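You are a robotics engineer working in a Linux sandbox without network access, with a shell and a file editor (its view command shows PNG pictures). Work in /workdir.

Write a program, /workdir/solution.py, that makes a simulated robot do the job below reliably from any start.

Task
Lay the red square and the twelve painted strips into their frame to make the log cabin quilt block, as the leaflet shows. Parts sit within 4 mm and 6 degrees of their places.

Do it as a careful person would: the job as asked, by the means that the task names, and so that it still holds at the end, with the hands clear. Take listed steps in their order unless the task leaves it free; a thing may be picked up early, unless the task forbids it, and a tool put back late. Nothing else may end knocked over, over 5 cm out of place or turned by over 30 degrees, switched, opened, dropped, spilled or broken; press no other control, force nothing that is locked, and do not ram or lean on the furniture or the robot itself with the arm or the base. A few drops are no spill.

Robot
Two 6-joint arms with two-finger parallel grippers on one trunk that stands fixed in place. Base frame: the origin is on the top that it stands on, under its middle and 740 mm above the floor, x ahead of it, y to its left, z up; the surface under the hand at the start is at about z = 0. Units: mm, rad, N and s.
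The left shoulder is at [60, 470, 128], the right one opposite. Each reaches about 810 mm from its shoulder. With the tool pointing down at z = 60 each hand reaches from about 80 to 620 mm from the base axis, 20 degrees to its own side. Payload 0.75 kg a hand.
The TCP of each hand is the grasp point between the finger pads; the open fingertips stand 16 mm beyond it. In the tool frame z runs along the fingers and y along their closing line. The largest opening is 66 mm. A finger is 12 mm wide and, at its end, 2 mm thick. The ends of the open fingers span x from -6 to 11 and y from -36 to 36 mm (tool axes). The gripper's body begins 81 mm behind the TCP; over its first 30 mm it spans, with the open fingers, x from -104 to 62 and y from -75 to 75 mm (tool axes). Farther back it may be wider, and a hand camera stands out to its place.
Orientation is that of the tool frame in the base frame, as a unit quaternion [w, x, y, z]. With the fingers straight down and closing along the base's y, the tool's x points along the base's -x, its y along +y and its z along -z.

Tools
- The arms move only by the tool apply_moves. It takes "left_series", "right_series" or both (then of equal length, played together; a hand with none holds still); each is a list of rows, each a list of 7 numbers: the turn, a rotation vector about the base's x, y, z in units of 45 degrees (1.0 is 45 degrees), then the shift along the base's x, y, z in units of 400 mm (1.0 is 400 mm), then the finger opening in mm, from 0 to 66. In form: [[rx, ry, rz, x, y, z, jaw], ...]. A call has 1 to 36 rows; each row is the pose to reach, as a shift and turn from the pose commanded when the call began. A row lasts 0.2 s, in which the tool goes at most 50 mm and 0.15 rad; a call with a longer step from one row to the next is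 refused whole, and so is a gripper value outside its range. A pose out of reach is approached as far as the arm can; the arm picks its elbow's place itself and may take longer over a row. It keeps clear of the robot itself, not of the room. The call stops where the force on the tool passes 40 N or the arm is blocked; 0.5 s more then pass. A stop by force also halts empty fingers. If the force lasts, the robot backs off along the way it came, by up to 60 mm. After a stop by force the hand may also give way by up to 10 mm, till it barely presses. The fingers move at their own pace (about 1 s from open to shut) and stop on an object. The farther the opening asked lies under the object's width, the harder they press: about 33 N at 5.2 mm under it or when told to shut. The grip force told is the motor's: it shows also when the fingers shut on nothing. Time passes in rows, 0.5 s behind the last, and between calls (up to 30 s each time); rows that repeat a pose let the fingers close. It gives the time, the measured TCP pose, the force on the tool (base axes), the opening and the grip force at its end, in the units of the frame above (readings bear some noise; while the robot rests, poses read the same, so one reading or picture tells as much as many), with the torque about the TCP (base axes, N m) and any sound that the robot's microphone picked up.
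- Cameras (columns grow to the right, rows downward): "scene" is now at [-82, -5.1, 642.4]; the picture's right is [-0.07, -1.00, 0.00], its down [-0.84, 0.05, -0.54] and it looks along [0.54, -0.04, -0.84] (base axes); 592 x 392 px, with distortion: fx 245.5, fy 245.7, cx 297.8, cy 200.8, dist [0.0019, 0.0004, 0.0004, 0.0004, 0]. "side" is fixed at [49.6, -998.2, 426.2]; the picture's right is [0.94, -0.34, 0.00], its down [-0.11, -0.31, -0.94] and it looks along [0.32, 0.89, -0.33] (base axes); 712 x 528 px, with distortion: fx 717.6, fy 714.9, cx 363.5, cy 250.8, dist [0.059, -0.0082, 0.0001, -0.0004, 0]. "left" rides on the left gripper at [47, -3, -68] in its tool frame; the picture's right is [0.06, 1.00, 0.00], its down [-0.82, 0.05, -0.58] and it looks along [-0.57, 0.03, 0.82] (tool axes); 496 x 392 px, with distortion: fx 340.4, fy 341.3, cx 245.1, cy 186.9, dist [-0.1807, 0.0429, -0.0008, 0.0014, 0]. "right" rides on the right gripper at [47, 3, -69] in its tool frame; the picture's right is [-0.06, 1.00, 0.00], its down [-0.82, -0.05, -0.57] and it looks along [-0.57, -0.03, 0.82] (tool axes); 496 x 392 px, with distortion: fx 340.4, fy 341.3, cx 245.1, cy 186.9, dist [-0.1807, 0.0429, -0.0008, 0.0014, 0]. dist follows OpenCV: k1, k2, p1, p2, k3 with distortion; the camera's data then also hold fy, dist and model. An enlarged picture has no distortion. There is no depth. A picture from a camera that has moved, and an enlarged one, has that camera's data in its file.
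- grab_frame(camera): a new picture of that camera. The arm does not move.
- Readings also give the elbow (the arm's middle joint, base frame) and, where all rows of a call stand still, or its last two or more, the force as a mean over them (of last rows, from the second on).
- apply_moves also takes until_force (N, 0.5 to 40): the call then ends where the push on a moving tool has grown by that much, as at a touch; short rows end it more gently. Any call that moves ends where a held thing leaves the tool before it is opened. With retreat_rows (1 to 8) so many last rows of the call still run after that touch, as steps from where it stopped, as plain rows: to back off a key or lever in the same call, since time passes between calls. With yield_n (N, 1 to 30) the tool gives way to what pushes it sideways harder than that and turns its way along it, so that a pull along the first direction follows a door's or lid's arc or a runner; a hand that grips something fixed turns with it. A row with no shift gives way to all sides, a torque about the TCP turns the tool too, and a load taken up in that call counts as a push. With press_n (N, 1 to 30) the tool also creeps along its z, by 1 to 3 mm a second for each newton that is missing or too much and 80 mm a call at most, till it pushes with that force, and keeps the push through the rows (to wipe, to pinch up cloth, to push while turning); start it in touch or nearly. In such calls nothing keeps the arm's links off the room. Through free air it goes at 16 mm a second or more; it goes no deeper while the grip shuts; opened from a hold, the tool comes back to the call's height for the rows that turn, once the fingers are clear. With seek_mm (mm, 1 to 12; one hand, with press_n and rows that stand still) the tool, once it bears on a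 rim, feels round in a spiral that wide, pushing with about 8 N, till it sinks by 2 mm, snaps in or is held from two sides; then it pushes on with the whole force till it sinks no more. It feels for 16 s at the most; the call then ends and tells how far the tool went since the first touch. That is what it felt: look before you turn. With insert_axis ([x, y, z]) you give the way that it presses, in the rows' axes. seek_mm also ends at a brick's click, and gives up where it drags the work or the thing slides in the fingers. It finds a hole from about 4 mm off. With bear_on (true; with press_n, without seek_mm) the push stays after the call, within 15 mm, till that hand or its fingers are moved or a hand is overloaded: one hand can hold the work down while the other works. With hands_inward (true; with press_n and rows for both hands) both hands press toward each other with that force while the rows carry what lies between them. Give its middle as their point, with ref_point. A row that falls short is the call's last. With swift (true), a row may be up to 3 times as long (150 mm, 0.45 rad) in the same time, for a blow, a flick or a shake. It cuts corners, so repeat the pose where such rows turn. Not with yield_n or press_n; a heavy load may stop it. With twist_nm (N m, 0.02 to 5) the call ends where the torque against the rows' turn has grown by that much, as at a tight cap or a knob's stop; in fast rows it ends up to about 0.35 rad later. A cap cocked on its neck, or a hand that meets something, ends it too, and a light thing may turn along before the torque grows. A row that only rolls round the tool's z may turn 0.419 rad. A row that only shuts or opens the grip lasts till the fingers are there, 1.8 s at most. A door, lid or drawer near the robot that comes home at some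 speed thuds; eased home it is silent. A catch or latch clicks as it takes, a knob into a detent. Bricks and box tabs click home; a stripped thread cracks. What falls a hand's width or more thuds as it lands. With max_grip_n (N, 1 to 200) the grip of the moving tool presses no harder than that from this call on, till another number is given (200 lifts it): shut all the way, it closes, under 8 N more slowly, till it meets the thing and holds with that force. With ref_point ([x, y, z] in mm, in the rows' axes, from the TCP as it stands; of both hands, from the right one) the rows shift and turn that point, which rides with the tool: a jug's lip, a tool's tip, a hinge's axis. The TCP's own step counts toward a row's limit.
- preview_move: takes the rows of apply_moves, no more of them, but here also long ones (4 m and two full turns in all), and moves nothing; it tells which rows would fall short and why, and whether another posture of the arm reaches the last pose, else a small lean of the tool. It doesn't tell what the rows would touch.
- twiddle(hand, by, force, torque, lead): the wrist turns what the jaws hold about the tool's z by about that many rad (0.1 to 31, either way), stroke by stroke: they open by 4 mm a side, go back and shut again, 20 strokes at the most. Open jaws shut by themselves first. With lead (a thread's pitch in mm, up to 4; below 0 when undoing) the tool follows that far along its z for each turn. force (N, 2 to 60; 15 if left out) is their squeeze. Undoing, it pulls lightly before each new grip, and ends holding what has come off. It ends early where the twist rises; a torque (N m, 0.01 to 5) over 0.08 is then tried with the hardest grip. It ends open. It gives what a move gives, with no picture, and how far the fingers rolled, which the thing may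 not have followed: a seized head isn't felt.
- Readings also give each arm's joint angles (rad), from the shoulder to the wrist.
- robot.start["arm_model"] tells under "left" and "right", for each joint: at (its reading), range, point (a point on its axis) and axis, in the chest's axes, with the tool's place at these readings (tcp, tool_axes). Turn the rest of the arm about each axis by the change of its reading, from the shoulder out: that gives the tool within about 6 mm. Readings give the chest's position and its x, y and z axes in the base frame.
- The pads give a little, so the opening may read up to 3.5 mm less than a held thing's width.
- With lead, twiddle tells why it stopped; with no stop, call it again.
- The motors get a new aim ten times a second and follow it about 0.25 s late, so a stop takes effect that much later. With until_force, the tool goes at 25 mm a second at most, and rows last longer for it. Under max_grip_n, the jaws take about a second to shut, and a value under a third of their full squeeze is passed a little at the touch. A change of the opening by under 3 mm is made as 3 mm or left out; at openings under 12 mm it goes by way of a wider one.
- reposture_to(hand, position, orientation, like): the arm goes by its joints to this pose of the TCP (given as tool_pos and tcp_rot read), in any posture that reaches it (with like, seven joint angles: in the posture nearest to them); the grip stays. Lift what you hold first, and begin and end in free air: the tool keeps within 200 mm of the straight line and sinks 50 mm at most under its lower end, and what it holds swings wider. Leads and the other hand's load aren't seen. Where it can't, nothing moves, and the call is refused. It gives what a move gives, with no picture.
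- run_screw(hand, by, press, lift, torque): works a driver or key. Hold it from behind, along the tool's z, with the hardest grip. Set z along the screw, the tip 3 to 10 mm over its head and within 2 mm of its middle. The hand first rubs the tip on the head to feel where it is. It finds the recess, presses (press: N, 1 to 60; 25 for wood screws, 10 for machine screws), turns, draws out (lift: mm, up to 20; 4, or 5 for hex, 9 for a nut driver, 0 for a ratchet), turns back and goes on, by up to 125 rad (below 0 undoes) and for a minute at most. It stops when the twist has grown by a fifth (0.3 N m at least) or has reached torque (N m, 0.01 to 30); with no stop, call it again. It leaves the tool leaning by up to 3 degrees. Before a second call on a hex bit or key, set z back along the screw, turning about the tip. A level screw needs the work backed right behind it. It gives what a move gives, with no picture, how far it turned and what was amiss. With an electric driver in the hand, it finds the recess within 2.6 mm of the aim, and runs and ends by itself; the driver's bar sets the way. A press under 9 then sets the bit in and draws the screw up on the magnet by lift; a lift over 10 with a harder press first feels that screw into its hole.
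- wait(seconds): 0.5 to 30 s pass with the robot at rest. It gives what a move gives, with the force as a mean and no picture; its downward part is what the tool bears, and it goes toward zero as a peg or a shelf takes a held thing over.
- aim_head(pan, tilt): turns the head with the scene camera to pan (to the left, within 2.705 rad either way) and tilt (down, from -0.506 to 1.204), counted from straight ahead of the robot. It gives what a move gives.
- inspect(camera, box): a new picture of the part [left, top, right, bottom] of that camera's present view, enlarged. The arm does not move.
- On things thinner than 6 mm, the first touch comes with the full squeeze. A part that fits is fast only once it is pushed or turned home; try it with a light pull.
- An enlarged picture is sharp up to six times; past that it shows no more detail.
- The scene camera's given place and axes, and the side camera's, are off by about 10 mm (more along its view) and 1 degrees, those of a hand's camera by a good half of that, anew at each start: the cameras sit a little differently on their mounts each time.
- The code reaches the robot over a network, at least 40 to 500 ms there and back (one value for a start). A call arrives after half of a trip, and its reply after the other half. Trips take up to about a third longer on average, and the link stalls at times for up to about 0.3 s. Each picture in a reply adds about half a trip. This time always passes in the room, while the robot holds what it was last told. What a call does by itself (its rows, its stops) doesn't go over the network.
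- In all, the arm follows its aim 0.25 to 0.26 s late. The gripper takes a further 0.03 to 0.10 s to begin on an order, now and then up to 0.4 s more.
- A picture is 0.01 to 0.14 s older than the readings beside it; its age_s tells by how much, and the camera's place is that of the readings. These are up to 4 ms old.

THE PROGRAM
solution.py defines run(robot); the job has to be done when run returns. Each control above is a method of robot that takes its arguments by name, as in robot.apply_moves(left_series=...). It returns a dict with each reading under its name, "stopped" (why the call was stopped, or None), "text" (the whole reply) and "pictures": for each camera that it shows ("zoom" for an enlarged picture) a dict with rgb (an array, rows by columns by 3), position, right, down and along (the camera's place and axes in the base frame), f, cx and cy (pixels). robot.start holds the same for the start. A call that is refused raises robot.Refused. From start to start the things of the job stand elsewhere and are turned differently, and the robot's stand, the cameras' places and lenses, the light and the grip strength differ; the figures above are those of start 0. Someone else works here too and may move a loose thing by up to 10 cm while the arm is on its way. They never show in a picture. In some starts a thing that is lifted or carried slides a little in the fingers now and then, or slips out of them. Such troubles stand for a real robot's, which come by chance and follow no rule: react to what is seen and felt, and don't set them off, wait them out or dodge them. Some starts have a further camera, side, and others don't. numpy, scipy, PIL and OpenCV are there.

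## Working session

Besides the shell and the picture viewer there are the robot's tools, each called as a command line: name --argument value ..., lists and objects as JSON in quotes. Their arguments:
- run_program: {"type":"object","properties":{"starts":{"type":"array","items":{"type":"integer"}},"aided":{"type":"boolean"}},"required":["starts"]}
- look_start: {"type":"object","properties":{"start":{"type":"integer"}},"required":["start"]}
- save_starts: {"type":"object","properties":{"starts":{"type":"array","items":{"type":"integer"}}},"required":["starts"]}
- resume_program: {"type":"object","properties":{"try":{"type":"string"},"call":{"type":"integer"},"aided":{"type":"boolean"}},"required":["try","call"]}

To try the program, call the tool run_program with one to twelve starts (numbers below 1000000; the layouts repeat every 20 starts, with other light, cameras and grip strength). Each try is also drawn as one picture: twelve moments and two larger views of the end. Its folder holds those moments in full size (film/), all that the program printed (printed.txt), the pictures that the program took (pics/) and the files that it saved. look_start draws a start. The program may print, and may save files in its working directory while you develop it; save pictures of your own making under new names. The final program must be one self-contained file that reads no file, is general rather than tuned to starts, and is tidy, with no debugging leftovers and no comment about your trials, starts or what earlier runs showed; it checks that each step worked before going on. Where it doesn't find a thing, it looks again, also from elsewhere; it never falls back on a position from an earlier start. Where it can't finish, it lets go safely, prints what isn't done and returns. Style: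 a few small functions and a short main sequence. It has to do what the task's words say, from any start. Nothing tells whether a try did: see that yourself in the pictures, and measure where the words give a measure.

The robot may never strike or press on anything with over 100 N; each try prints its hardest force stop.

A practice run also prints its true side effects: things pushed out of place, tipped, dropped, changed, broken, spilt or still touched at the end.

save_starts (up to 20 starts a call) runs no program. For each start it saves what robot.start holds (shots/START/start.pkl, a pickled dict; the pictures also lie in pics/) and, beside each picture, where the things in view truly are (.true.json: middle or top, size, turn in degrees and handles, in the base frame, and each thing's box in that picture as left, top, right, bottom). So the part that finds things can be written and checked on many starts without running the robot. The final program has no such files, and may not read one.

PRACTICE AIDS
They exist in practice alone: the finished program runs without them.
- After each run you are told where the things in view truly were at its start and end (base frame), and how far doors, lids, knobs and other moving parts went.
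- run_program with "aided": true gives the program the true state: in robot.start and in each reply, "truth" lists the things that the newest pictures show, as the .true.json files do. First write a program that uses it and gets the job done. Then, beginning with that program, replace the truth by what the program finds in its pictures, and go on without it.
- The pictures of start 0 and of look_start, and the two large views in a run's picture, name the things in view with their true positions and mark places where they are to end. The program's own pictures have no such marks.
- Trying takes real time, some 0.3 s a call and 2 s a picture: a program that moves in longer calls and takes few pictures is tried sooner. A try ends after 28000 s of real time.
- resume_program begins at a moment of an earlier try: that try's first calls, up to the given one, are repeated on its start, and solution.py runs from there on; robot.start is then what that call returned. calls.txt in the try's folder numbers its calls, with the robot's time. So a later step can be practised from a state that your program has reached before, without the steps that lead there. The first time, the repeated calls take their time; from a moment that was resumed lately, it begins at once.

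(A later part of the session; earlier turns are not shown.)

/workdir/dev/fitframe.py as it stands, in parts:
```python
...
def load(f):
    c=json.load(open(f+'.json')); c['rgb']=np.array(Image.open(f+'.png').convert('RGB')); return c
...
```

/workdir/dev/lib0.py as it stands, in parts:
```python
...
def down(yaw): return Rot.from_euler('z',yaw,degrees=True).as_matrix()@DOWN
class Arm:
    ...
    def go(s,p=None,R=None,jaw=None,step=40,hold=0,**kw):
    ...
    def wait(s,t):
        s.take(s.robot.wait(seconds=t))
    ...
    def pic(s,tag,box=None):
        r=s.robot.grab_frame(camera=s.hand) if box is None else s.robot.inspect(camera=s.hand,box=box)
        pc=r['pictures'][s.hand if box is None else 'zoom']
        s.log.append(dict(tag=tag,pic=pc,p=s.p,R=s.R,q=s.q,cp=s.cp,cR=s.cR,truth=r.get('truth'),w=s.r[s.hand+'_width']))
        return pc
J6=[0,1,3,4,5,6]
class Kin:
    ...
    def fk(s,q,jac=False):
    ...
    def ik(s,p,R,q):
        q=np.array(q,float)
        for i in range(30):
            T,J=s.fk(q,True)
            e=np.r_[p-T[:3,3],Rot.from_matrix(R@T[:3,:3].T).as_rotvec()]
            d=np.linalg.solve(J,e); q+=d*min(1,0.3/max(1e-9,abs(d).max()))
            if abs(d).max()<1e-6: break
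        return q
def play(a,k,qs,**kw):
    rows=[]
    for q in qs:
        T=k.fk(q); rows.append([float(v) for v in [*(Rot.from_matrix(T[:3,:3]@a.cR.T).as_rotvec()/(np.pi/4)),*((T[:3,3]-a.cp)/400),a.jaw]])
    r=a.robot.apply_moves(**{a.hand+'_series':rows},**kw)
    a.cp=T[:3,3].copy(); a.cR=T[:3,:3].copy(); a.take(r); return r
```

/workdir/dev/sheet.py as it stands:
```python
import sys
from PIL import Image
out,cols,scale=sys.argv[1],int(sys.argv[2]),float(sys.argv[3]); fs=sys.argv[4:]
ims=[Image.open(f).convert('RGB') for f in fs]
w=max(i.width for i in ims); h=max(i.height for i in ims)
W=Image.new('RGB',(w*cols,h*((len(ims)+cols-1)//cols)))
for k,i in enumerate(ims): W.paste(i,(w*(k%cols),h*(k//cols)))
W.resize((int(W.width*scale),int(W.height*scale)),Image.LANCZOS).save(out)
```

```bash
cd /workdir; python3 -c "
import pickle,numpy as np
L=pickle.load(open('runs/004_start0/log.pkl','rb'))
q0=L[0][2]
print(q0, L[0][4])
for t in L[:49]: print('%5.0f'%((t[2]-q0)[0]*1e3), ' '.join('%6.1f'%v for v in (t[3]-q0)*1e3),' | ',' '.join('%6.1f'%v for v in (t[4]-q0)*1e3), t[6])
"
```

```text
[8.55873480e-01 5.59079281e-01 1.21706913e+00 6.70086343e-04
 1.36607898e+00 8.54980607e-01] [0.855 0.541 1.251 0.003 1.353 0.853]
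    0   -0.1  -17.9   32.9    3.1  -12.4   -0.8  |    -0.9  -18.1   33.9    2.3  -13.1   -2.0 [386.  -93.8  89.3]
    2   -0.2  -15.9   31.3    3.1  -12.8   -0.9  |    -0.9  -16.1   30.9    2.3  -13.1   -2.0 [386.3 -93.5  88.8]
    4    0.1  -12.9   28.8    3.1  -13.3   -0.6  |    -0.9  -13.1   26.9    2.3  -12.1   -2.0 [386.6 -92.9  88. ]
    6    0.5   -8.2   22.6    3.5   -6.1   -0.2  |    -0.9   -9.1   21.9    4.3   -6.1   -2.0 [386.4 -92.7  87.5]
    8    0.7   -8.5   23.0    3.5   -6.3   -0.1  |    -0.9   -9.1   21.9    4.3   -5.1   -2.0 [386.3 -92.7  87.5]
   10    2.3   -9.3   23.4    4.9   -7.4    1.2  |     1.1   -7.1   21.9    4.3   -6.1    0.0 [385.6 -91.9  87.8]
   12    4.6   -7.1   22.0    6.6   -4.1    3.2  |     4.1   -7.1   21.9    6.3   -3.1    4.0 [384.2 -91.2  87.1]
   14    5.0   -5.1   21.2   14.0   -4.3    4.0  |     4.1   -4.1   19.9   13.3   -3.1    4.0 [383.1 -90.   86.4]
   16    8.0    0.3   14.0   13.1    4.5    7.3  |     6.1   -0.1   14.9   15.3    3.9    5.0 [382.  -89.2  85.8]
   18   11.0    1.1   13.0   13.2    4.7   10.2  |    10.1   -0.1   12.9   15.3    3.9    9.0 [381.  -88.1  85.7]
   20   16.3    0.3   12.0   13.3    6.5   15.6  |    15.1   -0.1   11.9   15.3    5.9   14.0 [378.9 -86.4  86.4]
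   22   16.4    6.9    0.7   19.5   16.3   14.6  |    17.1    5.9    0.9   18.3   14.9   14.0 [378.4 -85.   86.4]
   24   16.7    8.3   -0.6   22.1   13.2   14.2  |    17.1    5.9    0.9   22.3   12.9   14.0 [378.5 -83.9  86.1]
   22   17.1    9.6   -1.1   21.1   16.7   14.9  |    17.1    7.9   -1.1   22.3   14.9   14.0 [378.1 -84.4  85.6]
   20   17.1    9.7   -0.7   21.1   16.1   14.8  |    17.1    9.9   -1.1   22.3   15.9   14.0 [378.1 -84.4  85.4]
   18   17.1    8.8    1.5   21.7    4.9   14.6  |    17.1    9.9   -1.1   22.3    7.9   14.0 [379.1 -83.   85.2]
   16   17.0    9.1    1.2   18.8    5.1   15.1  |    17.1    9.9   -1.1   18.3    7.9   14.0 [379.6 -83.4  85.1]
   14   17.3    9.9   -0.5   17.5    7.5   15.8  |    17.1    9.9   -1.1   18.3    7.9   14.0 [379.6 -83.5  85.2]
   12   16.1   10.0   -0.4   17.4    7.3   14.5  |    15.1    9.9   -1.1   18.3    7.9   12.0 [380.1 -83.9  85.1]
   10   15.2   10.1    0.2    9.9    3.1   13.2  |    15.1    9.9    0.9    9.3    1.9   12.0 [382.  -84.6  84.9]
    8   15.2   10.3    0.8    8.6    3.8   13.5  |    15.1    9.9    0.9    9.3    1.9   12.0 [382.  -85.   84.6]
    6   10.7    9.6    5.4    9.8   -1.6    6.6  |    11.1    9.9    4.9    9.3   -1.1    7.0 [383.5 -86.4  83.6]
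    4    7.7    9.4    5.5    9.8   -1.4    5.6  |     8.1    7.9    5.9    9.3   -3.1    5.0 [384.6 -87.4  83.7]
    2    7.8    9.2   11.5    5.3   -8.4    4.6  |     8.1    7.9   11.9    6.3  -10.1    5.0 [385.1 -88.1  82. ]
    0    6.1    9.6   11.2    5.3   -8.4    4.9  |     6.1    7.9   12.9    6.3  -10.1    4.0 [385.8 -88.6  81.9]
   -2    2.7    5.5   15.4    2.2  -11.2    2.2  |     3.1    5.9   12.9    2.3  -10.1    2.0 [387.3 -90.4  82.7]
   -4    1.3    5.3   17.8    2.2  -13.4    0.8  |     1.1    5.9   14.9    2.3  -12.1    0.0 [387.7 -91.   82.1]
   -6   -2.5    5.0   18.0    2.1  -13.3   -3.0  |    -2.9    5.9   16.9    2.3  -12.1   -3.0 [389.1 -92.3  82.2]
   -8   -2.6    3.3   19.5   -8.3  -16.7   -4.7  |    -2.9    2.9   18.9   -9.7  -15.1   -3.0 [390.9 -93.4  82.6]
  -10   -2.7    2.9   19.6   -8.3  -16.3   -4.9  |    -2.9    2.9   18.9   -9.7  -15.1   -3.0 [390.9 -93.5  82.8]
  -12   -4.3    0.4   23.0  -10.0  -21.3   -6.1  |    -3.9   -0.1   23.9   -9.7  -22.1   -7.0 [391.9 -94.1  83.1]
  -14   -7.6   -2.0   27.4  -10.1  -23.4   -9.4  |    -9.9   -2.1   26.9   -9.7  -24.1  -10.0 [392.7 -95.7  83. ]
  -16  -11.8   -2.9   29.3  -10.1  -24.4  -13.5  |   -12.9   -2.1   26.9   -9.7  -22.1  -14.0 [394.1 -97.3  82.9]
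  -18  -13.3   -8.2   33.6  -14.8  -30.2  -15.9  |   -14.9   -7.1   30.9  -14.7  -29.1  -15.0 [395.5 -98.2  84.3]
  -20  -14.2   -9.2   34.9  -14.8  -30.6  -16.8  |   -14.9   -7.1   30.9  -14.7  -27.1  -17.0 [395.7 -98.7  84.4]
  -22  -16.9  -10.2   34.7  -19.4  -33.4  -18.4  |   -17.9   -9.1   32.9  -17.7  -31.1  -19.0 [397.8 -99.7  85. ]
  -24  -19.0  -13.6   37.0  -19.5  -35.2  -20.5  |   -19.9  -13.1   37.9  -19.7  -36.1  -21.0 [ 398.5 -100.5   86. ]
  -22  -19.4  -13.9   37.3  -19.5  -35.2  -20.9  |   -19.9  -14.1   37.9  -19.7  -36.1  -21.0 [ 398.6 -100.7   86.1]
  -20  -19.6  -15.4   40.4  -19.2  -31.2  -21.2  |   -19.9  -14.1   37.9  -19.7  -29.1  -21.0 [ 397.6 -101.9   85.9]
  -18  -19.5  -15.3   39.3  -19.2  -30.1  -21.1  |   -19.9  -14.1   37.9  -17.7  -29.1  -21.0 [ 397.6 -101.8   86.2]
  -16  -20.1  -16.1   39.9  -17.9  -31.4  -22.0  |   -19.9  -14.1   35.9  -17.7  -27.1  -21.0 [ 397.7 -101.7   86.4]
  -14  -19.5  -15.4   37.1  -17.7  -26.4  -21.5  |   -19.9  -14.1   35.9  -17.7  -26.1  -21.0 [ 397.3 -101.7   86.9]
  -12  -16.1  -15.1   36.5  -19.1  -24.7  -17.8  |   -15.9  -14.1   35.9  -17.7  -24.1  -19.0 [ 396.1 -100.9   86.9]
  -10  -15.9  -13.8   33.1   -7.3  -20.4  -18.2  |   -15.9  -14.1   33.9   -5.7  -22.1  -19.0 [394.3 -99.3  87.2]
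   -8  -14.7  -13.7   32.7   -7.3  -20.0  -17.1  |   -14.9  -14.1   33.9   -5.7  -22.1  -17.0 [393.9 -98.9  87.3]
   -6  -13.3  -15.7   36.0   -6.0  -22.8  -15.9  |   -12.9  -14.1   33.9   -5.7  -22.1  -15.0 [393.  -98.4  87.3]
   -4  -12.7  -15.2   34.8   -6.0  -22.1  -15.4  |   -12.9  -14.1   33.9   -5.7  -22.1  -14.0 [392.9 -98.1  87.4]
   -2  -11.2  -14.5   30.3   -0.0  -15.8  -11.2  |   -10.9  -14.1   30.9    1.3  -17.1  -12.0 [391.4 -96.9  88.4]
    0   -8.6  -14.5   29.2   -1.4  -13.2   -8.4  |    -9.9  -14.1   28.9   -0.7  -13.1   -9.0 [390.5 -96.4  88.7]
```

```bash
cd /workdir; cat > dev/e3.py <<'EOF'
def run(robot):
    arms={h:Arm(robot,h) for h in ('left','right')}; K={h:Kin(robot.start,h) for h in arms}
    park={'left':[320,450,250],'right':[320,-450,250]}
    for h in arms: arms[h].go(park[h],down(0))
    T={t['name']:t for t in robot.start['truth']}
    fr=np.array(T['quilt block frame']['centre'])
    robot.aim_head(pan=-0.15,tilt=0.95)
    log=[]
    p=robot.grab_frame(camera='scene')['pictures']['scene']; log.append(dict(tag='scene',pic=p))
    def px(X):
        d=np.array(X)-p['position']; return p['cx']+p['f']*d@p['right']/(d@p['along']), p['cy']+p['f']*d@p['down']/(d@p['along'])
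    for y in (260,-60,-380):
        c=np.array([px([x,y+dy,20]) for x in (140,620) for dy in (-200,200)])
        bx=[int(v) for v in [*np.maximum(c.min(0),0),*np.minimum(c.max(0),[592,392])]]
        log.append(dict(tag='scene',pic=robot.inspect(camera='scene',box=bx)['pictures']['zoom']))
    for h,spots in (('right',[(fr[0]-20,fr[1]-20),(420,-380),(260,-200)]),('left',[(300,20),(420,200),(290,280)])):
        a=arms[h]; k=K[h]; sg=1 if h=='left' else -1
        for (x,y) in spots:
            for yaw,z,lean in ((0,170,0),(0,90,0),(90,130,0),(-90,130,0),(-sg*0+sg*160,150,0),(-sg*30,120,20)):
                R=down(yaw)@Rot.from_euler('y',-lean,degrees=True).as_matrix()
                q=k.ik(np.array([x,y,z]),R,[0.5,0.3,1.2,0,1.5,0.5+sg*np.radians(yaw)])
                if abs(q[5])>3 or np.linalg.norm(k.fk(q)[:3,3]-[x,y,z])>1 or q[2]<0.45: print('skip',h,x,y,yaw,z,q); continue
                qa=k.ik(a.cp,a.cR,a.q[J6]); n=int(max(2,np.ceil(abs(q-qa).max()/0.06)))
                qs=[qa+(q-qa)*(i+1)/n for i in range(n)]+[q]*3
                for i in range(0,len(qs),20): play(a,k,qs[i:i+20])
                a.wait(0.5)
                a.pic(h); a.log[-1]['truth']=None
        q=k.ik(np.array(park[h]),down(0),[0,0,1.5,0,1.5,0]); qa=k.ik(a.cp,a.cR,a.q[J6]); n=int(max(2,np.ceil(abs(q-qa).max()/0.06)))
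        qs=[qa+(q-qa)*(i+1)/n for i in range(n)]
        for i in range(0,len(qs),20): play(a,k,qs[i:i+20])
        log+=a.log
    pickle.dump(dict(log=log,start=robot.start),open('log.pkl','wb'))
EOF
cat dev/lib0.py dev/e3.py > solution.py
```

```text
(no output)
```

run_program --starts '[0,13]' --aided true

```text
start 0: the program ran to its end; ended at 274 s after 125 calls; force stops 0; side effects: none; picture: runs/005_start0/film.png
truly, at the start (base frame, mm): quilt block frame middle [390.0, -90.0, 23.0], turned 90.0 degrees; center square middle [280.0, 235.0, 21.0], turned 137.0 degrees; short cream strip middle [294.0, -331.0, 21.0], turned -93.0 degrees; long cream strip middle [253.0, 299.0, 21.0], turned 164.0 degrees; short teal strip middle [203.0, -69.0, 21.0], turned -32.0 degrees; long teal strip middle [461.0, -518.0, 21.0], turned 39.0 degrees; short yellow strip middle [495.0, 76.0, 21.0], turned -22.0 degrees; long yellow strip middle [334.0, -265.0, 21.0], turned -90.0 degrees; short blue strip middle [435.0, 135.0, 21.0], turned -178.0 degrees; long blue strip middle [400.0, -375.0, 21.0], turned -167.0 degrees; short pink strip middle [479.0, 218.0, 21.0], turned -49.0 degrees; long pink strip middle [450.0, -315.0, 21.0], turned 179.0 degrees; short purple strip middle [348.0, 332.0, 21.0], turned 99.0 degrees; long purple strip middle [405.0, -425.0, 21.0], turned 179.0 degrees; barn quilt project board middle [375.0, -90.0, 7.0], turned -90.0 degrees; log cabin leaflet middle [690.0, -90.0, 133.0], turned -90.0 degrees
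truly, at the end (base frame, mm): quilt block frame middle [390.0, -90.0, 23.0], turned 90.0 degrees; center square middle [280.0, 235.0, 21.0], turned 137.0 degrees; short cream strip middle [294.0, -331.0, 21.0], turned -93.0 degrees; long cream strip middle [253.0, 299.0, 21.0], turned 164.0 degrees; short teal strip middle [203.0, -69.0, 21.0], turned -32.0 degrees; long teal strip middle [461.0, -518.0, 21.0], turned 39.0 degrees; short yellow strip middle [495.0, 76.0, 21.0], turned -22.0 degrees; long yellow strip middle [334.0, -265.0, 21.0], turned -90.0 degrees; short blue strip middle [435.0, 135.0, 21.0], turned -178.0 degrees; long blue strip middle [400.0, -375.0, 21.0], turned -167.0 degrees; short pink strip middle [479.0, 218.0, 21.0], turned -49.0 degrees; long pink strip middle [450.0, -315.0, 21.0], turned 179.0 degrees; short purple strip middle [348.0, 332.0, 21.0], turned 99.0 degrees; long purple strip middle [405.0, -425.0, 21.0], turned 179.0 degrees; dress form middle [650.0, 620.0, 424.0], turned to -0.0 degrees (shut 0.0, open 360.0); barn quilt project board middle [375.0, -90.0, 7.0], turned -90.0 degrees
truly, parts that move: dress form turns from 0 (shut) to 360 (open) degrees: -0 at the start, -0 to -0 on the way, -0 at the end
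skip right 370.0 -110.0 -160 150 [ 0.86  0.42  1.25 -0.    1.48  3.65]
skip right 420 -380 -160 150 [0.25 0.07 1.75 0.   1.32 3.04]
skip right 260 -200 -160 150 [ 0.93 -0.04  1.88 -0.    1.3   3.73]
skip left 300 20 160 150 [ 1.08  0.56  1.01 -0.    1.57  3.87]
skip left 420 200 160 150 [ 0.64  0.33  1.39 -0.    1.43  3.44]
skip left 290 280 160 150 [ 0.69 -0.16  2.02 -0.    1.29  3.48]

start 13: the program ran to its end; ended at 250 s after 125 calls; force stops 0; side effects: none; picture: runs/005_start13/film.png
truly, at the start (base frame, mm): quilt block frame middle [390.0, -90.0, 23.0], turned 90.0 degrees; center square middle [210.0, 197.0, 21.0], turned 78.0 degrees; short cream strip middle [209.0, -175.0, 21.0], turned -166.0 degrees; long cream strip middle [217.0, 117.0, 21.0], turned 112.0 degrees; short teal strip middle [191.0, -313.0, 21.0], turned -171.0 degrees; long teal strip middle [397.0, -526.0, 21.0], turned -57.0 degrees; short yellow strip middle [476.0, 121.0, 21.0], turned 49.0 degrees; long yellow strip middle [522.0, -6.0, 21.0], turned 88.0 degrees; short blue strip middle [322.0, 188.0, 21.0], turned 175.0 degrees; long blue strip middle [440.0, -370.0, 21.0], turned -178.0 degrees; short pink strip middle [501.0, 253.0, 21.0], turned 30.0 degrees; long pink strip middle [450.0, -315.0, 21.0], turned 179.0 degrees; short purple strip middle [333.0, 264.0, 21.0], turned -173.0 degrees; long purple strip middle [330.0, -468.0, 21.0], turned -94.0 degrees; barn quilt project board middle [375.0, -90.0, 7.0], turned -90.0 degrees; red cloth weight middle [663.0, 238.0, 50.0], turned 90.0 degrees
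truly, at the end (base frame, mm): quilt block frame middle [390.0, -90.0, 23.0], turned 90.0 degrees; center square middle [210.0, 197.0, 21.0], turned 78.0 degrees; short cream strip middle [209.0, -175.0, 21.0], turned -166.0 degrees; long cream strip middle [217.0, 117.0, 21.0], turned 112.0 degrees; short teal strip middle [191.0, -313.0, 21.0], turned -171.0 degrees; long teal strip middle [397.0, -526.0, 21.0], turned -57.0 degrees; short yellow strip middle [476.0, 121.0, 21.0], turned 49.0 degrees; long yellow strip middle [522.0, -6.0, 21.0], turned 88.0 degrees; short blue strip middle [322.0, 188.0, 21.0], turned 175.0 degrees; long blue strip middle [440.0, -370.0, 21.0], turned -178.0 degrees; short pink strip middle [501.0, 253.0, 21.0], turned 30.0 degrees; long pink strip middle [450.0, -315.0, 21.0], turned 179.0 degrees; short purple strip middle [333.0, 264.0, 21.0], turned -173.0 degrees; long purple strip middle [330.0, -468.0, 21.0], turned -94.0 degrees; dress form middle [650.0, 620.0, 424.0], turned to -0.0 degrees (shut 0.0, open 360.0); barn quilt project board middle [375.0, -90.0, 7.0], turned -90.0 degrees
truly, parts that move: dress form turns from 0 (shut) to 360 (open) degrees: -0 at the start, -0 to -0 on the way, -0 at the end
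skip right 370.0 -110.0 -160 150 [ 0.86  0.42  1.25 -0.    1.48  3.65]
skip right 420 -380 -160 150 [0.24 0.07 1.75 0.   1.32 3.04]
skip right 260 -200 -160 150 [ 0.93 -0.04  1.88 -0.    1.3   3.73]
skip left 300 20 160 150 [ 1.08  0.56  1.01 -0.    1.57  3.87]
skip left 420 200 160 150 [ 0.64  0.33  1.39 -0.    1.43  3.44]
skip left 290 280 160 150 [ 0.69 -0.16  2.02 -0.    1.29  3.48]
```

```bash
cd /workdir; ls runs; cat runs/*_start13/printed.txt | cut -c1-200
```

```text
002_start0
003_start0
004_start0
005_start0
005_start13
skip right 370.0 -110.0 -160 150 [ 0.86  0.42  1.25 -0.    1.48  3.65]
skip right 420 -380 -160 150 [0.24 0.07 1.75 0.   1.32 3.04]
skip right 260 -200 -160 150 [ 0.93 -0.04  1.88 -0.    1.3   3.73]
skip left 300 20 160 150 [ 1.08  0.56  1.01 -0.    1.57  3.87]
skip left 420 200 160 150 [ 0.64  0.33  1.39 -0.    1.43  3.44]
skip left 290 280 160 150 [ 0.69 -0.16  2.02 -0.    1.29  3.48]
```

```bash
cd /workdir; d=runs/005_start13/pics; ls $d/*.png | xargs -n1 basename | tr '\n' ' '; python3 dev/sheet.py pics/a.png 3 1 $(ls $d/*zoom.png) $(ls $d/*right.png | sed -n '2p;3p;5p;8p;9p;11p')
```

```text
000_left.png 000_right.png 000_scene.png 000_side.png 005_scene.png 006_zoom.png 007_zoom.png 008_zoom.png 012_right.png 015_right.png 020_right.png 027_right.png 032_right.png 036_right.png 039_right.png 044_right.png 051_right.png 058_right.png 063_right.png 067_right.png 072_right.png 079_right.png 084_right.png 089_left.png 092_left.png 097_left.png 104_left.png 108_left.png 112_left.png 115_left.png 120_left.png 126_left.png 131_left.png 134_left.png 137_left.png 142_left.png 148_left.png 152_left.png 
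```

View /workdir/pics/a.png

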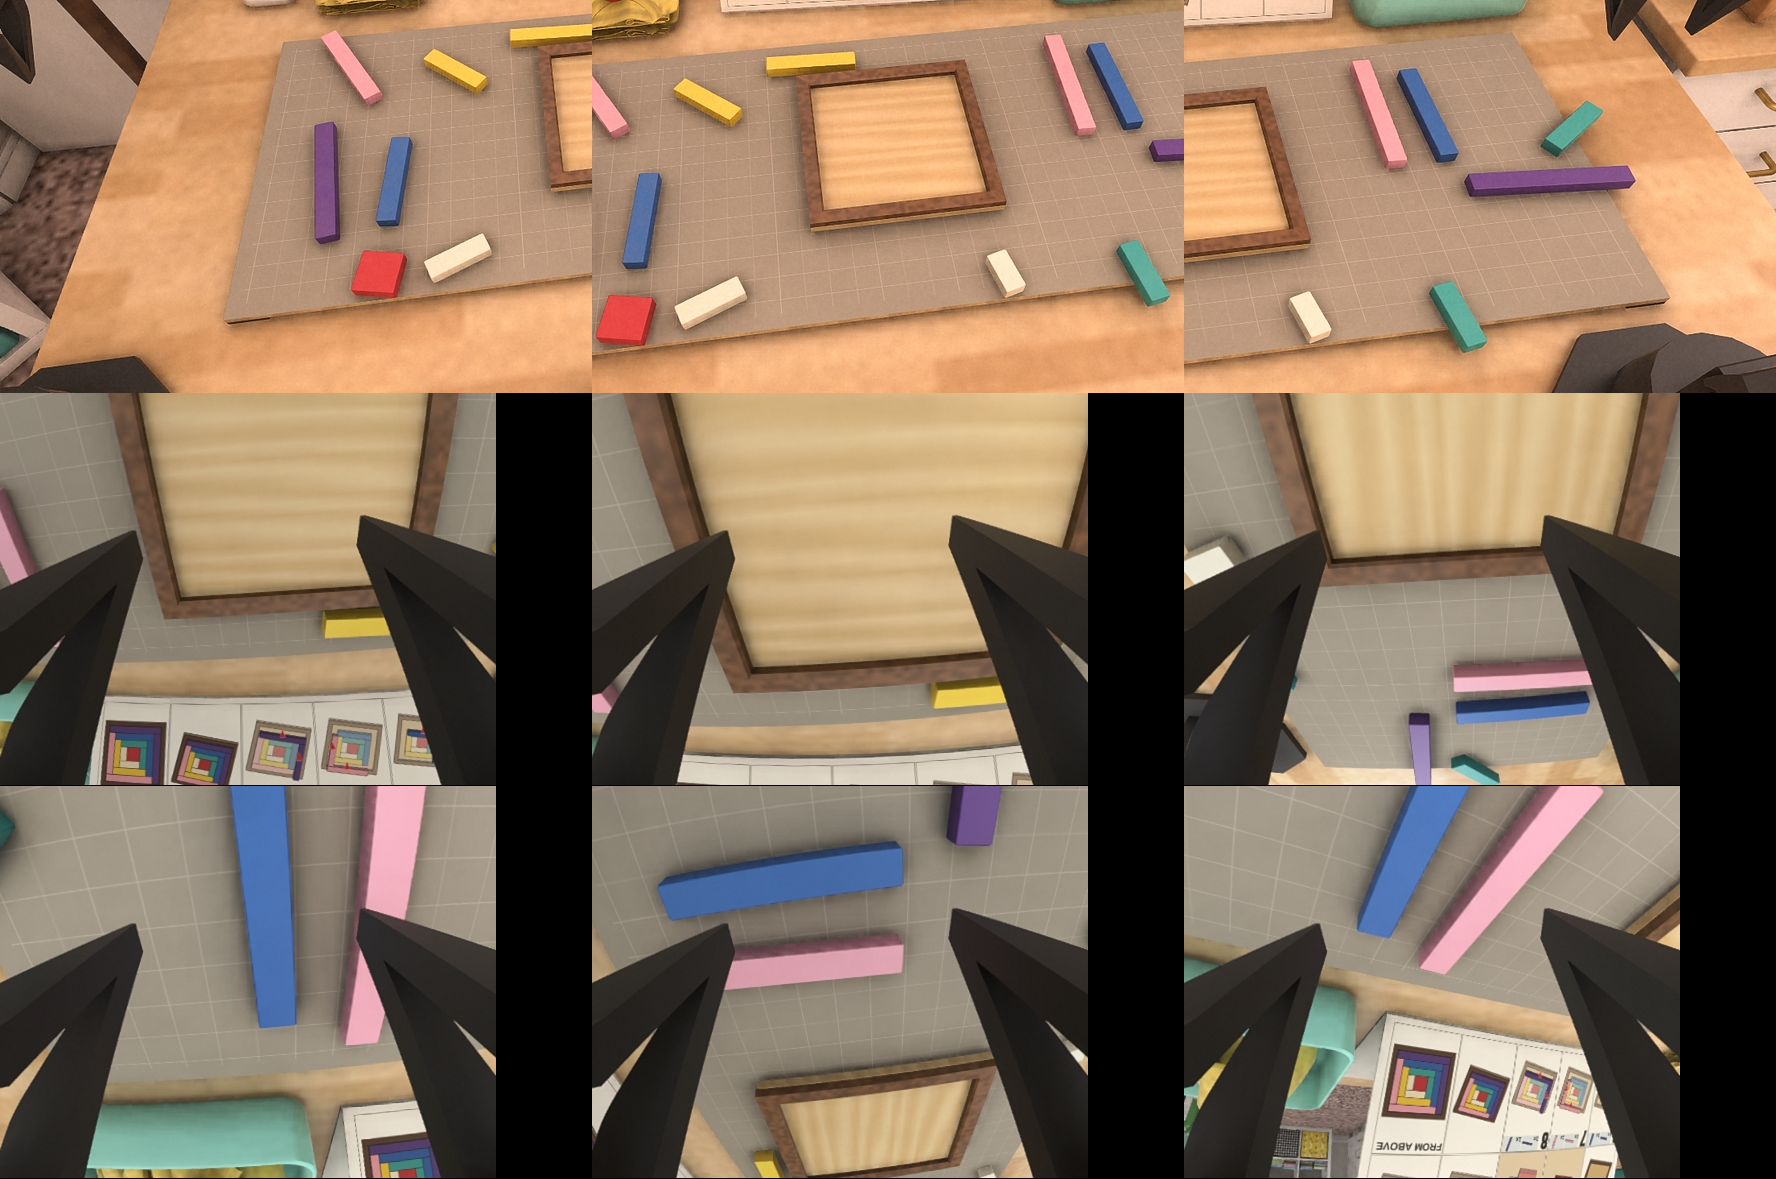

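```bash
cd /workdir; python3 -c "
from PIL import Image
a=Image.open('runs/005_start13/pics/039_right.png'); b=Image.open('runs/005_start0/pics/015_right.png')
W=Image.new('RGB',(1600,800))
W.paste(a.crop((260,30,340,110)).resize((400,400),Image.BICUBIC),(0,0))
W.paste(a.crop((50,70,130,150)).resize((400,400),Image.BICUBIC),(400,0))
W.paste(a.crop((340,0,420,80)).resize((400,400),Image.BICUBIC),(800,0))
W.paste(a.crop((260,130,340,210)).resize((400,400),Image.BICUBIC),(1200,0))
f=lambda i:i.point(lambda v:255*(v/255)**0.55)
W.paste(f(b.crop((20,110,180,190)).resize((800,400),Image.BICUBIC)),(0,400))
W.paste(f(b.crop((300,100,460,180)).resize((800,400),Image.BICUBIC)),(800,400))
W.save('pics/a.png')
"
```

```text
Traceback (most recent call last):
  File "<string>", line 3, in <module>
    a=Image.open('runs/005_start13/pics/039_right.png'); b=Image.open('runs/005_start0/pics/015_right.png')
                                                           ~~~~~~~~~~^^^^^^^^^^^^^^^^^^^^^^^^^^^^^^^^^^^^^^
FileNotFoundError: [Errno 2] No such file or directory: 'runs/005_start0/pics/015_right.png'
```

View /workdir/pics/a.png

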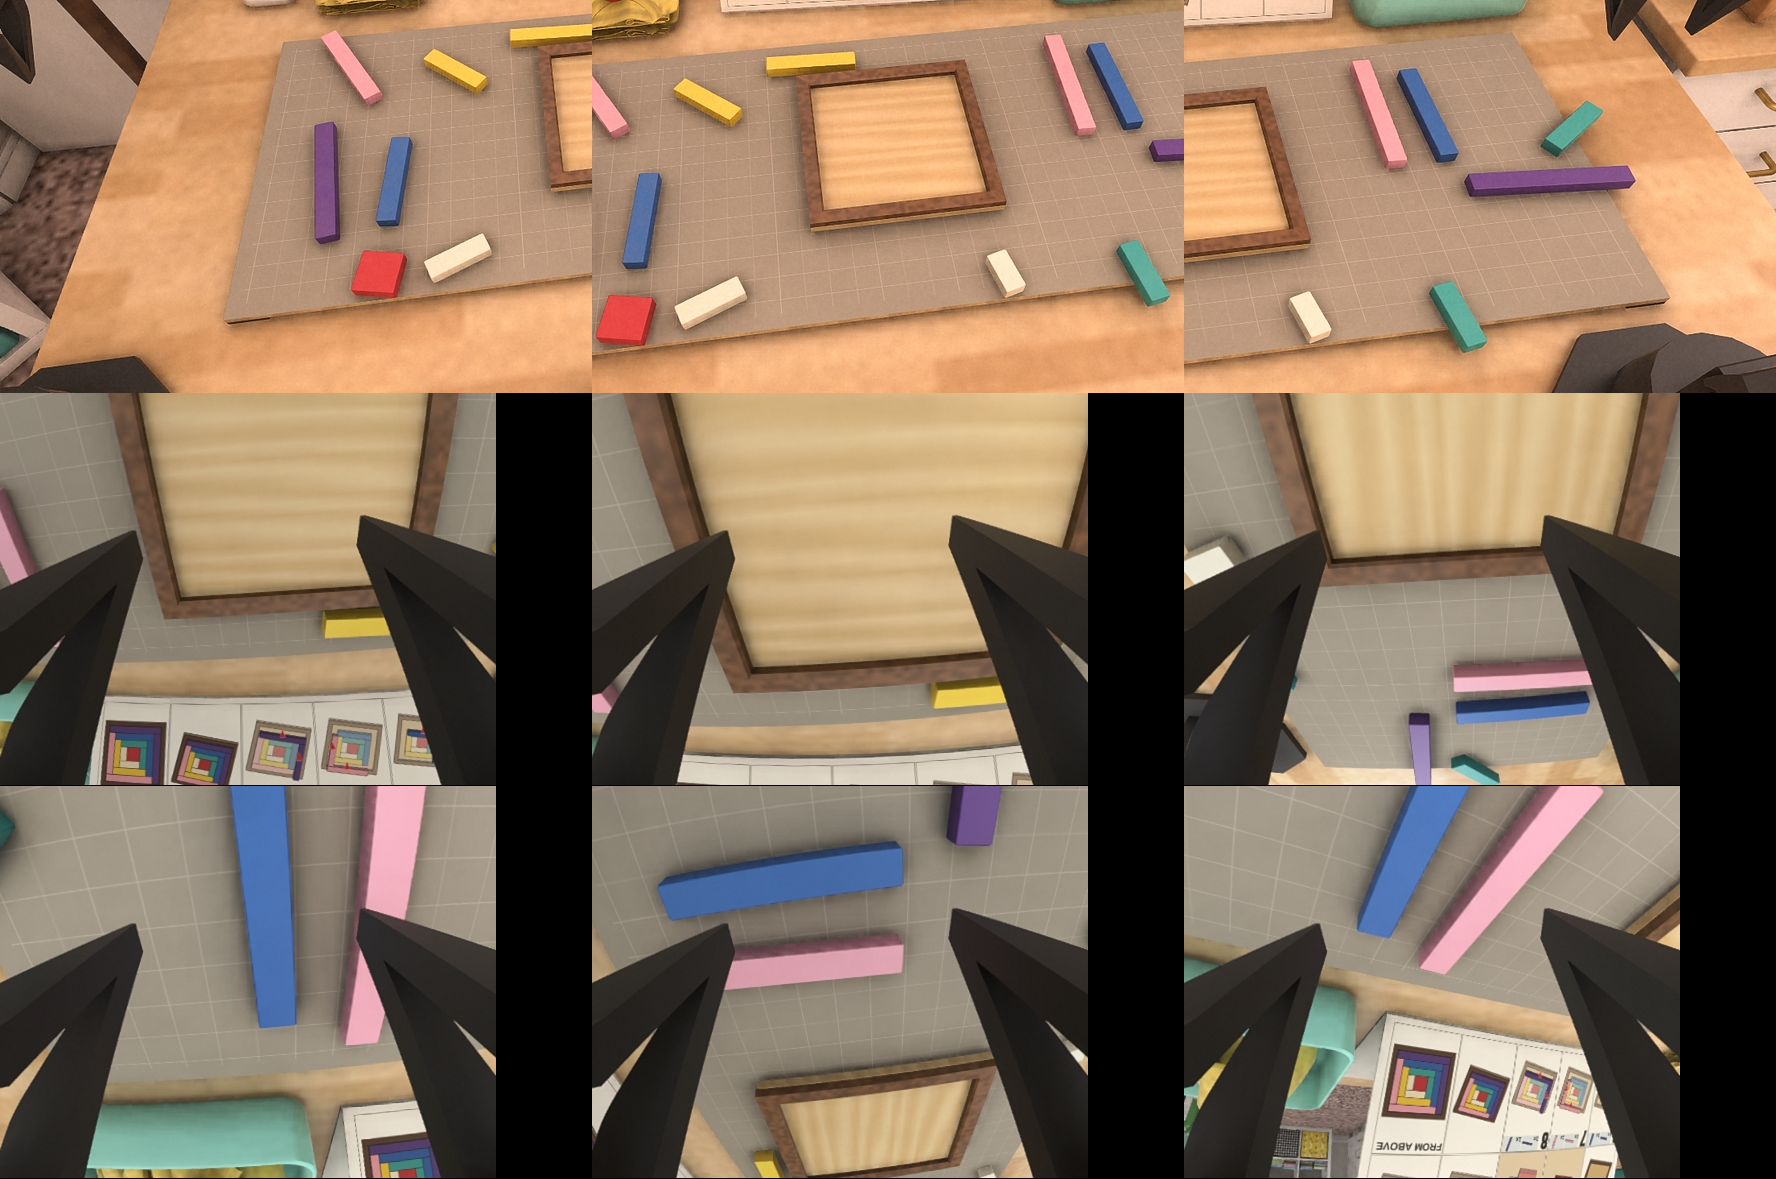

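```bash
cd /workdir; python3 -c "
from PIL import Image
a=Image.open('runs/005_start13/pics/039_right.png'); b=Image.open('runs/005_start13/pics/015_right.png')
W=Image.new('RGB',(1200,600))
W.paste(a.crop((260,30,340,110)).resize((300,300),Image.BICUBIC),(0,0))
W.paste(a.crop((50,70,130,150)).resize((300,300),Image.BICUBIC),(300,0))
W.paste(a.crop((340,0,420,80)).resize((300,300),Image.BICUBIC),(600,0))
W.paste(a.crop((260,130,340,210)).resize((300,300),Image.BICUBIC),(900,0))
f=lambda i:i.point(lambda v:255*(v/255)**0.55)
W.paste(f(b.crop((20,120,180,200)).resize((600,300),Image.BICUBIC)),(0,300))
W.paste(f(b.crop((330,110,490,190)).resize((600,300),Image.BICUBIC)),(600,300))
W.save('pics/b.png')
"
```

```text
(no output)
```

View /workdir/pics/b.png

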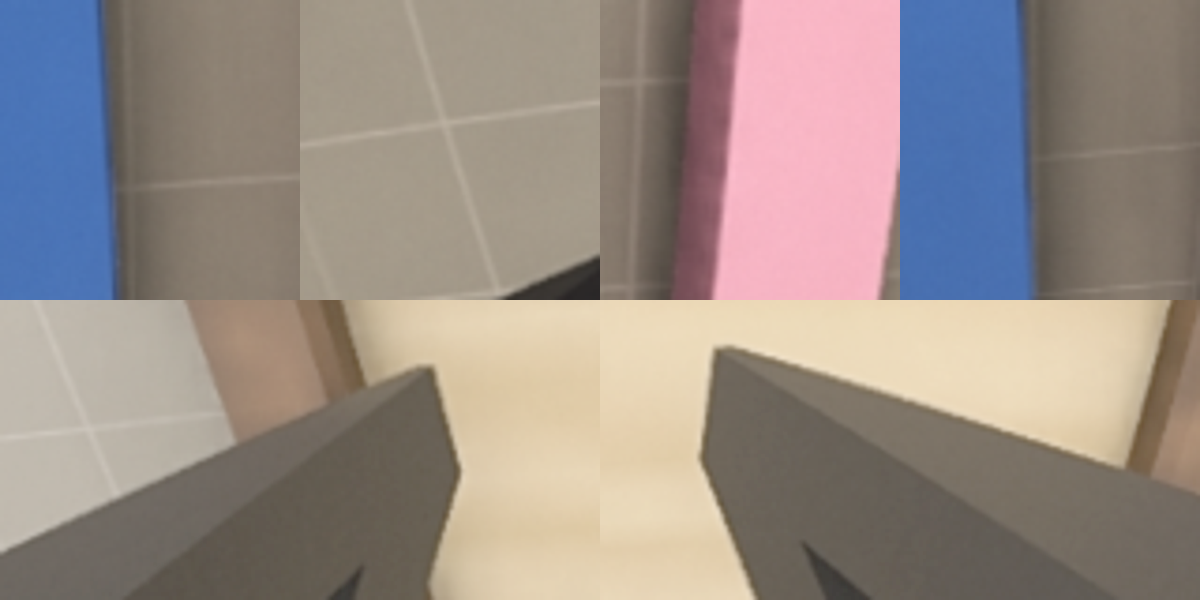

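```bash
cd /workdir; cat > dev/col1.py <<'EOF'
import pickle,numpy as np,json,cv2
np.set_printoptions(precision=2,suppress=True,linewidth=200)
for run in ('005_start0','005_start13'):
    D=pickle.load(open(f'runs/{run}/log.pkl','rb'))
    for tag in ('scene','right','left'):
        out=[]
        for l in D['log']:
            if l['tag']!=tag: continue
            im=l['pic']['rgb'].reshape(-1,3).astype(float)
            ref=np.array([165,145,128.]) if (tag=='scene' and run.endswith('13')) else np.array([150,143,128.])
            for i in range(6):
                m=(abs(np.log((im+1)/ref)).max(1)<0.25)&(np.ptp(np.log((im+1)/ref),axis=1)<0.08)
                if m.sum()<50: break
                ref=np.median(im[m],0)
            out.append('%d,%d,%d'%tuple(ref))
        print(run,tag,' '.join(out))
# top colours in start scene pictures
for s in range(20):
    st=pickle.load(open(f'shots/{s}/start.pkl','rb')); p=st['pictures']['scene']; T=json.load(open(f'shots/{s}/pics/000_scene.true.json'))['things']
    im=p['rgb'].astype(float)
    g=np.array([[x,y,13] for x in range(200,550,10) for y in range(-400,300,10)])-p['position']
    u=(p['cx']+p['f']*(g@p['right'])/(g@p['along'])).round().astype(int); v=(p['cy']+p['f']*(g@p['down'])/(g@p['along'])).round().astype(int)
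    ref=np.median(im[v,u],0)
    o=[]
    for n in ('center square','long cream strip','short teal strip','long yellow strip','long blue strip','long pink strip','long purple strip','quilt block frame'):
        t=[t for t in T if t['name']==n][0]; b=t['box']; c=im[(b[1]+b[3])//2,(b[0]+b[2])//2]
        o.append('%3d,%3d,%3d'%tuple(c/ref*150))
    print(s,ref,' | '.join(o))
EOF
python3 dev/col1.py
```

```text
005_start0 scene 160,147,132 155,145,130 159,148,133 162,152,137
005_start0 right 152,143,129 146,137,123 161,153,138 155,147,133 157,148,133 155,147,133 151,143,129 152,144,130 170,161,146 155,147,133 160,152,138 149,141,128 171,162,147 168,159,144 153,145,130
005_start0 left 157,151,136 156,150,135 160,154,138 158,152,136 143,138,124 161,155,140 151,145,131 148,142,128 160,154,139 154,149,134 153,147,134 163,157,142 144,139,124 176,170,153 154,148,135
005_start13 scene 188,156,135 177,144,119 182,148,122 186,151,125
005_start13 right 140,130,116 151,141,125 154,145,129 164,154,138 150,141,124 164,154,138 159,149,133 145,136,121 157,147,132 163,154,138 160,150,134 164,154,138 170,160,143 160,150,134 170,160,143
005_start13 left 175,160,144 172,157,141 192,175,158 194,177,159 169,154,139 173,157,142 173,157,142 183,166,150 178,162,146 178,162,146 168,153,139 159,145,131 185,169,152 179,163,147 179,163,148
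0 [158. 147. 131.] 190, 74, 89 | 227,232,233 |  84,178,196 | 234,219,101 |  75,120,209 | 233,179,220 | 108, 85,171 | 221,204,172
1 [138. 126. 113.] 191, 71, 84 | 239,245,244 |  80,178,195 | 236,216, 90 |  54, 89,160 | 231,176,216 | 105, 82,169 | 215,195,157
2 [146. 140. 129.] 200, 77, 93 | 241,246,251 |  79,174,194 | 234,214, 88 |  66,107,189 | 230,173,216 | 103, 78,167 | 220,204,176
3 [139. 141. 136.] 189, 75, 89 | 233,237,238 |  83,179,194 | 233,218, 98 |  72,121,210 | 242,193,229 | 113, 87,175 | 220,201,167
4 [150. 141. 128.] 191, 75, 90 | 239,244,247 |  82,178,198 | 232,211, 93 |  72,120,210 | 239,181,222 | 120, 93,185 | 227,209,180
5 [161. 155. 142.] 194, 79, 90 | 231,236,234 |  81,180,194 | 237,221, 99 |  71,117,205 | 234,180,217 | 112, 90,171 | 202,180,151
6 [159. 146. 132.] 193, 78, 93 | 235,241,244 |  87,178,195 | 238,217,100 |  74,120,210 | 202,154,185 | 111, 88,172 | 220,202,171
7 [148.5 141.  130. ] 192, 71, 87 | 234,236,240 |  89,177,197 | 226,208, 91 |  68,113,205 | 230,175,215 | 110, 86,173 | 207,187,154
8 [160. 146. 135.] 194, 77, 91 | 235,244,248 |  80,179,195 | 233,221,112 |  66,116,205 | 229,181,222 | 113, 91,174 | 201,184,150
9 [159. 148. 133.] 199, 80, 96 | 233,243,243 |  86,180,198 | 233,213, 94 |  76,123,218 | 237,183,226 | 115, 89,181 | 223,206,177
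10 [151. 141. 128.] 199, 74, 89 | 230,238,242 |  86,181,198 | 237,227,111 |  71,118,209 | 232,181,223 | 109, 86,169 | 212,193,160
11 [147. 133. 118.] 195, 78, 92 | 228,233,232 |  82,175,193 | 233,217, 99 |  75,121,211 | 176,127,158 | 109, 86,171 | 222,204,175
12 [120. 117. 111.] 205, 78, 94 | 250,252,252 |  80,176,193 | 236,215, 93 |  68,114,204 | 233,176,216 | 106, 83,170 | 226,207,175
13 [179. 144. 118.] 195, 72, 85 | 213,236,240 |  86,181,198 | 213,214,120 |  69,115,205 | 213,178,218 | 113, 90,176 | 212,201,167
14 [160. 151. 139.] 203, 78, 93 | 228,235,238 |  90,181,198 | 232,218,110 |  71,117,206 | 226,176,214 | 108, 85,169 | 210,193,162
15 [135. 127. 119.] 204, 88, 99 | 244,249,247 |  85,187,202 |  74, 77, 84 |  72,120,207 | 244,183,220 | 111, 87,178 | 226,206,172
16 [176. 165. 153.] 191, 73, 87 | 216,230,244 |  87,185,201 | 217,217,101 |  77,122,208 | 217,180,217 | 115, 89,176 | 213,194,160
17 [163. 154. 138.] 184, 69, 80 | 230,232,234 |  83,175,191 | 230,210, 95 |  75,118,207 | 234,186,223 | 107, 83,167 | 213,198,168
18 [158. 156. 147.] 193, 80, 92 | 224,235,236 |  81,175,190 | 222,212,102 |  73,120,208 | 226,181,220 | 119, 94,176 | 212,200,166
19 [152. 145. 137.] 186, 69, 82 | 243,246,246 |  80,178,194 | 241,221, 94 |  71,118,208 | 242,185,223 | 108, 83,170 | 212,192,156
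```

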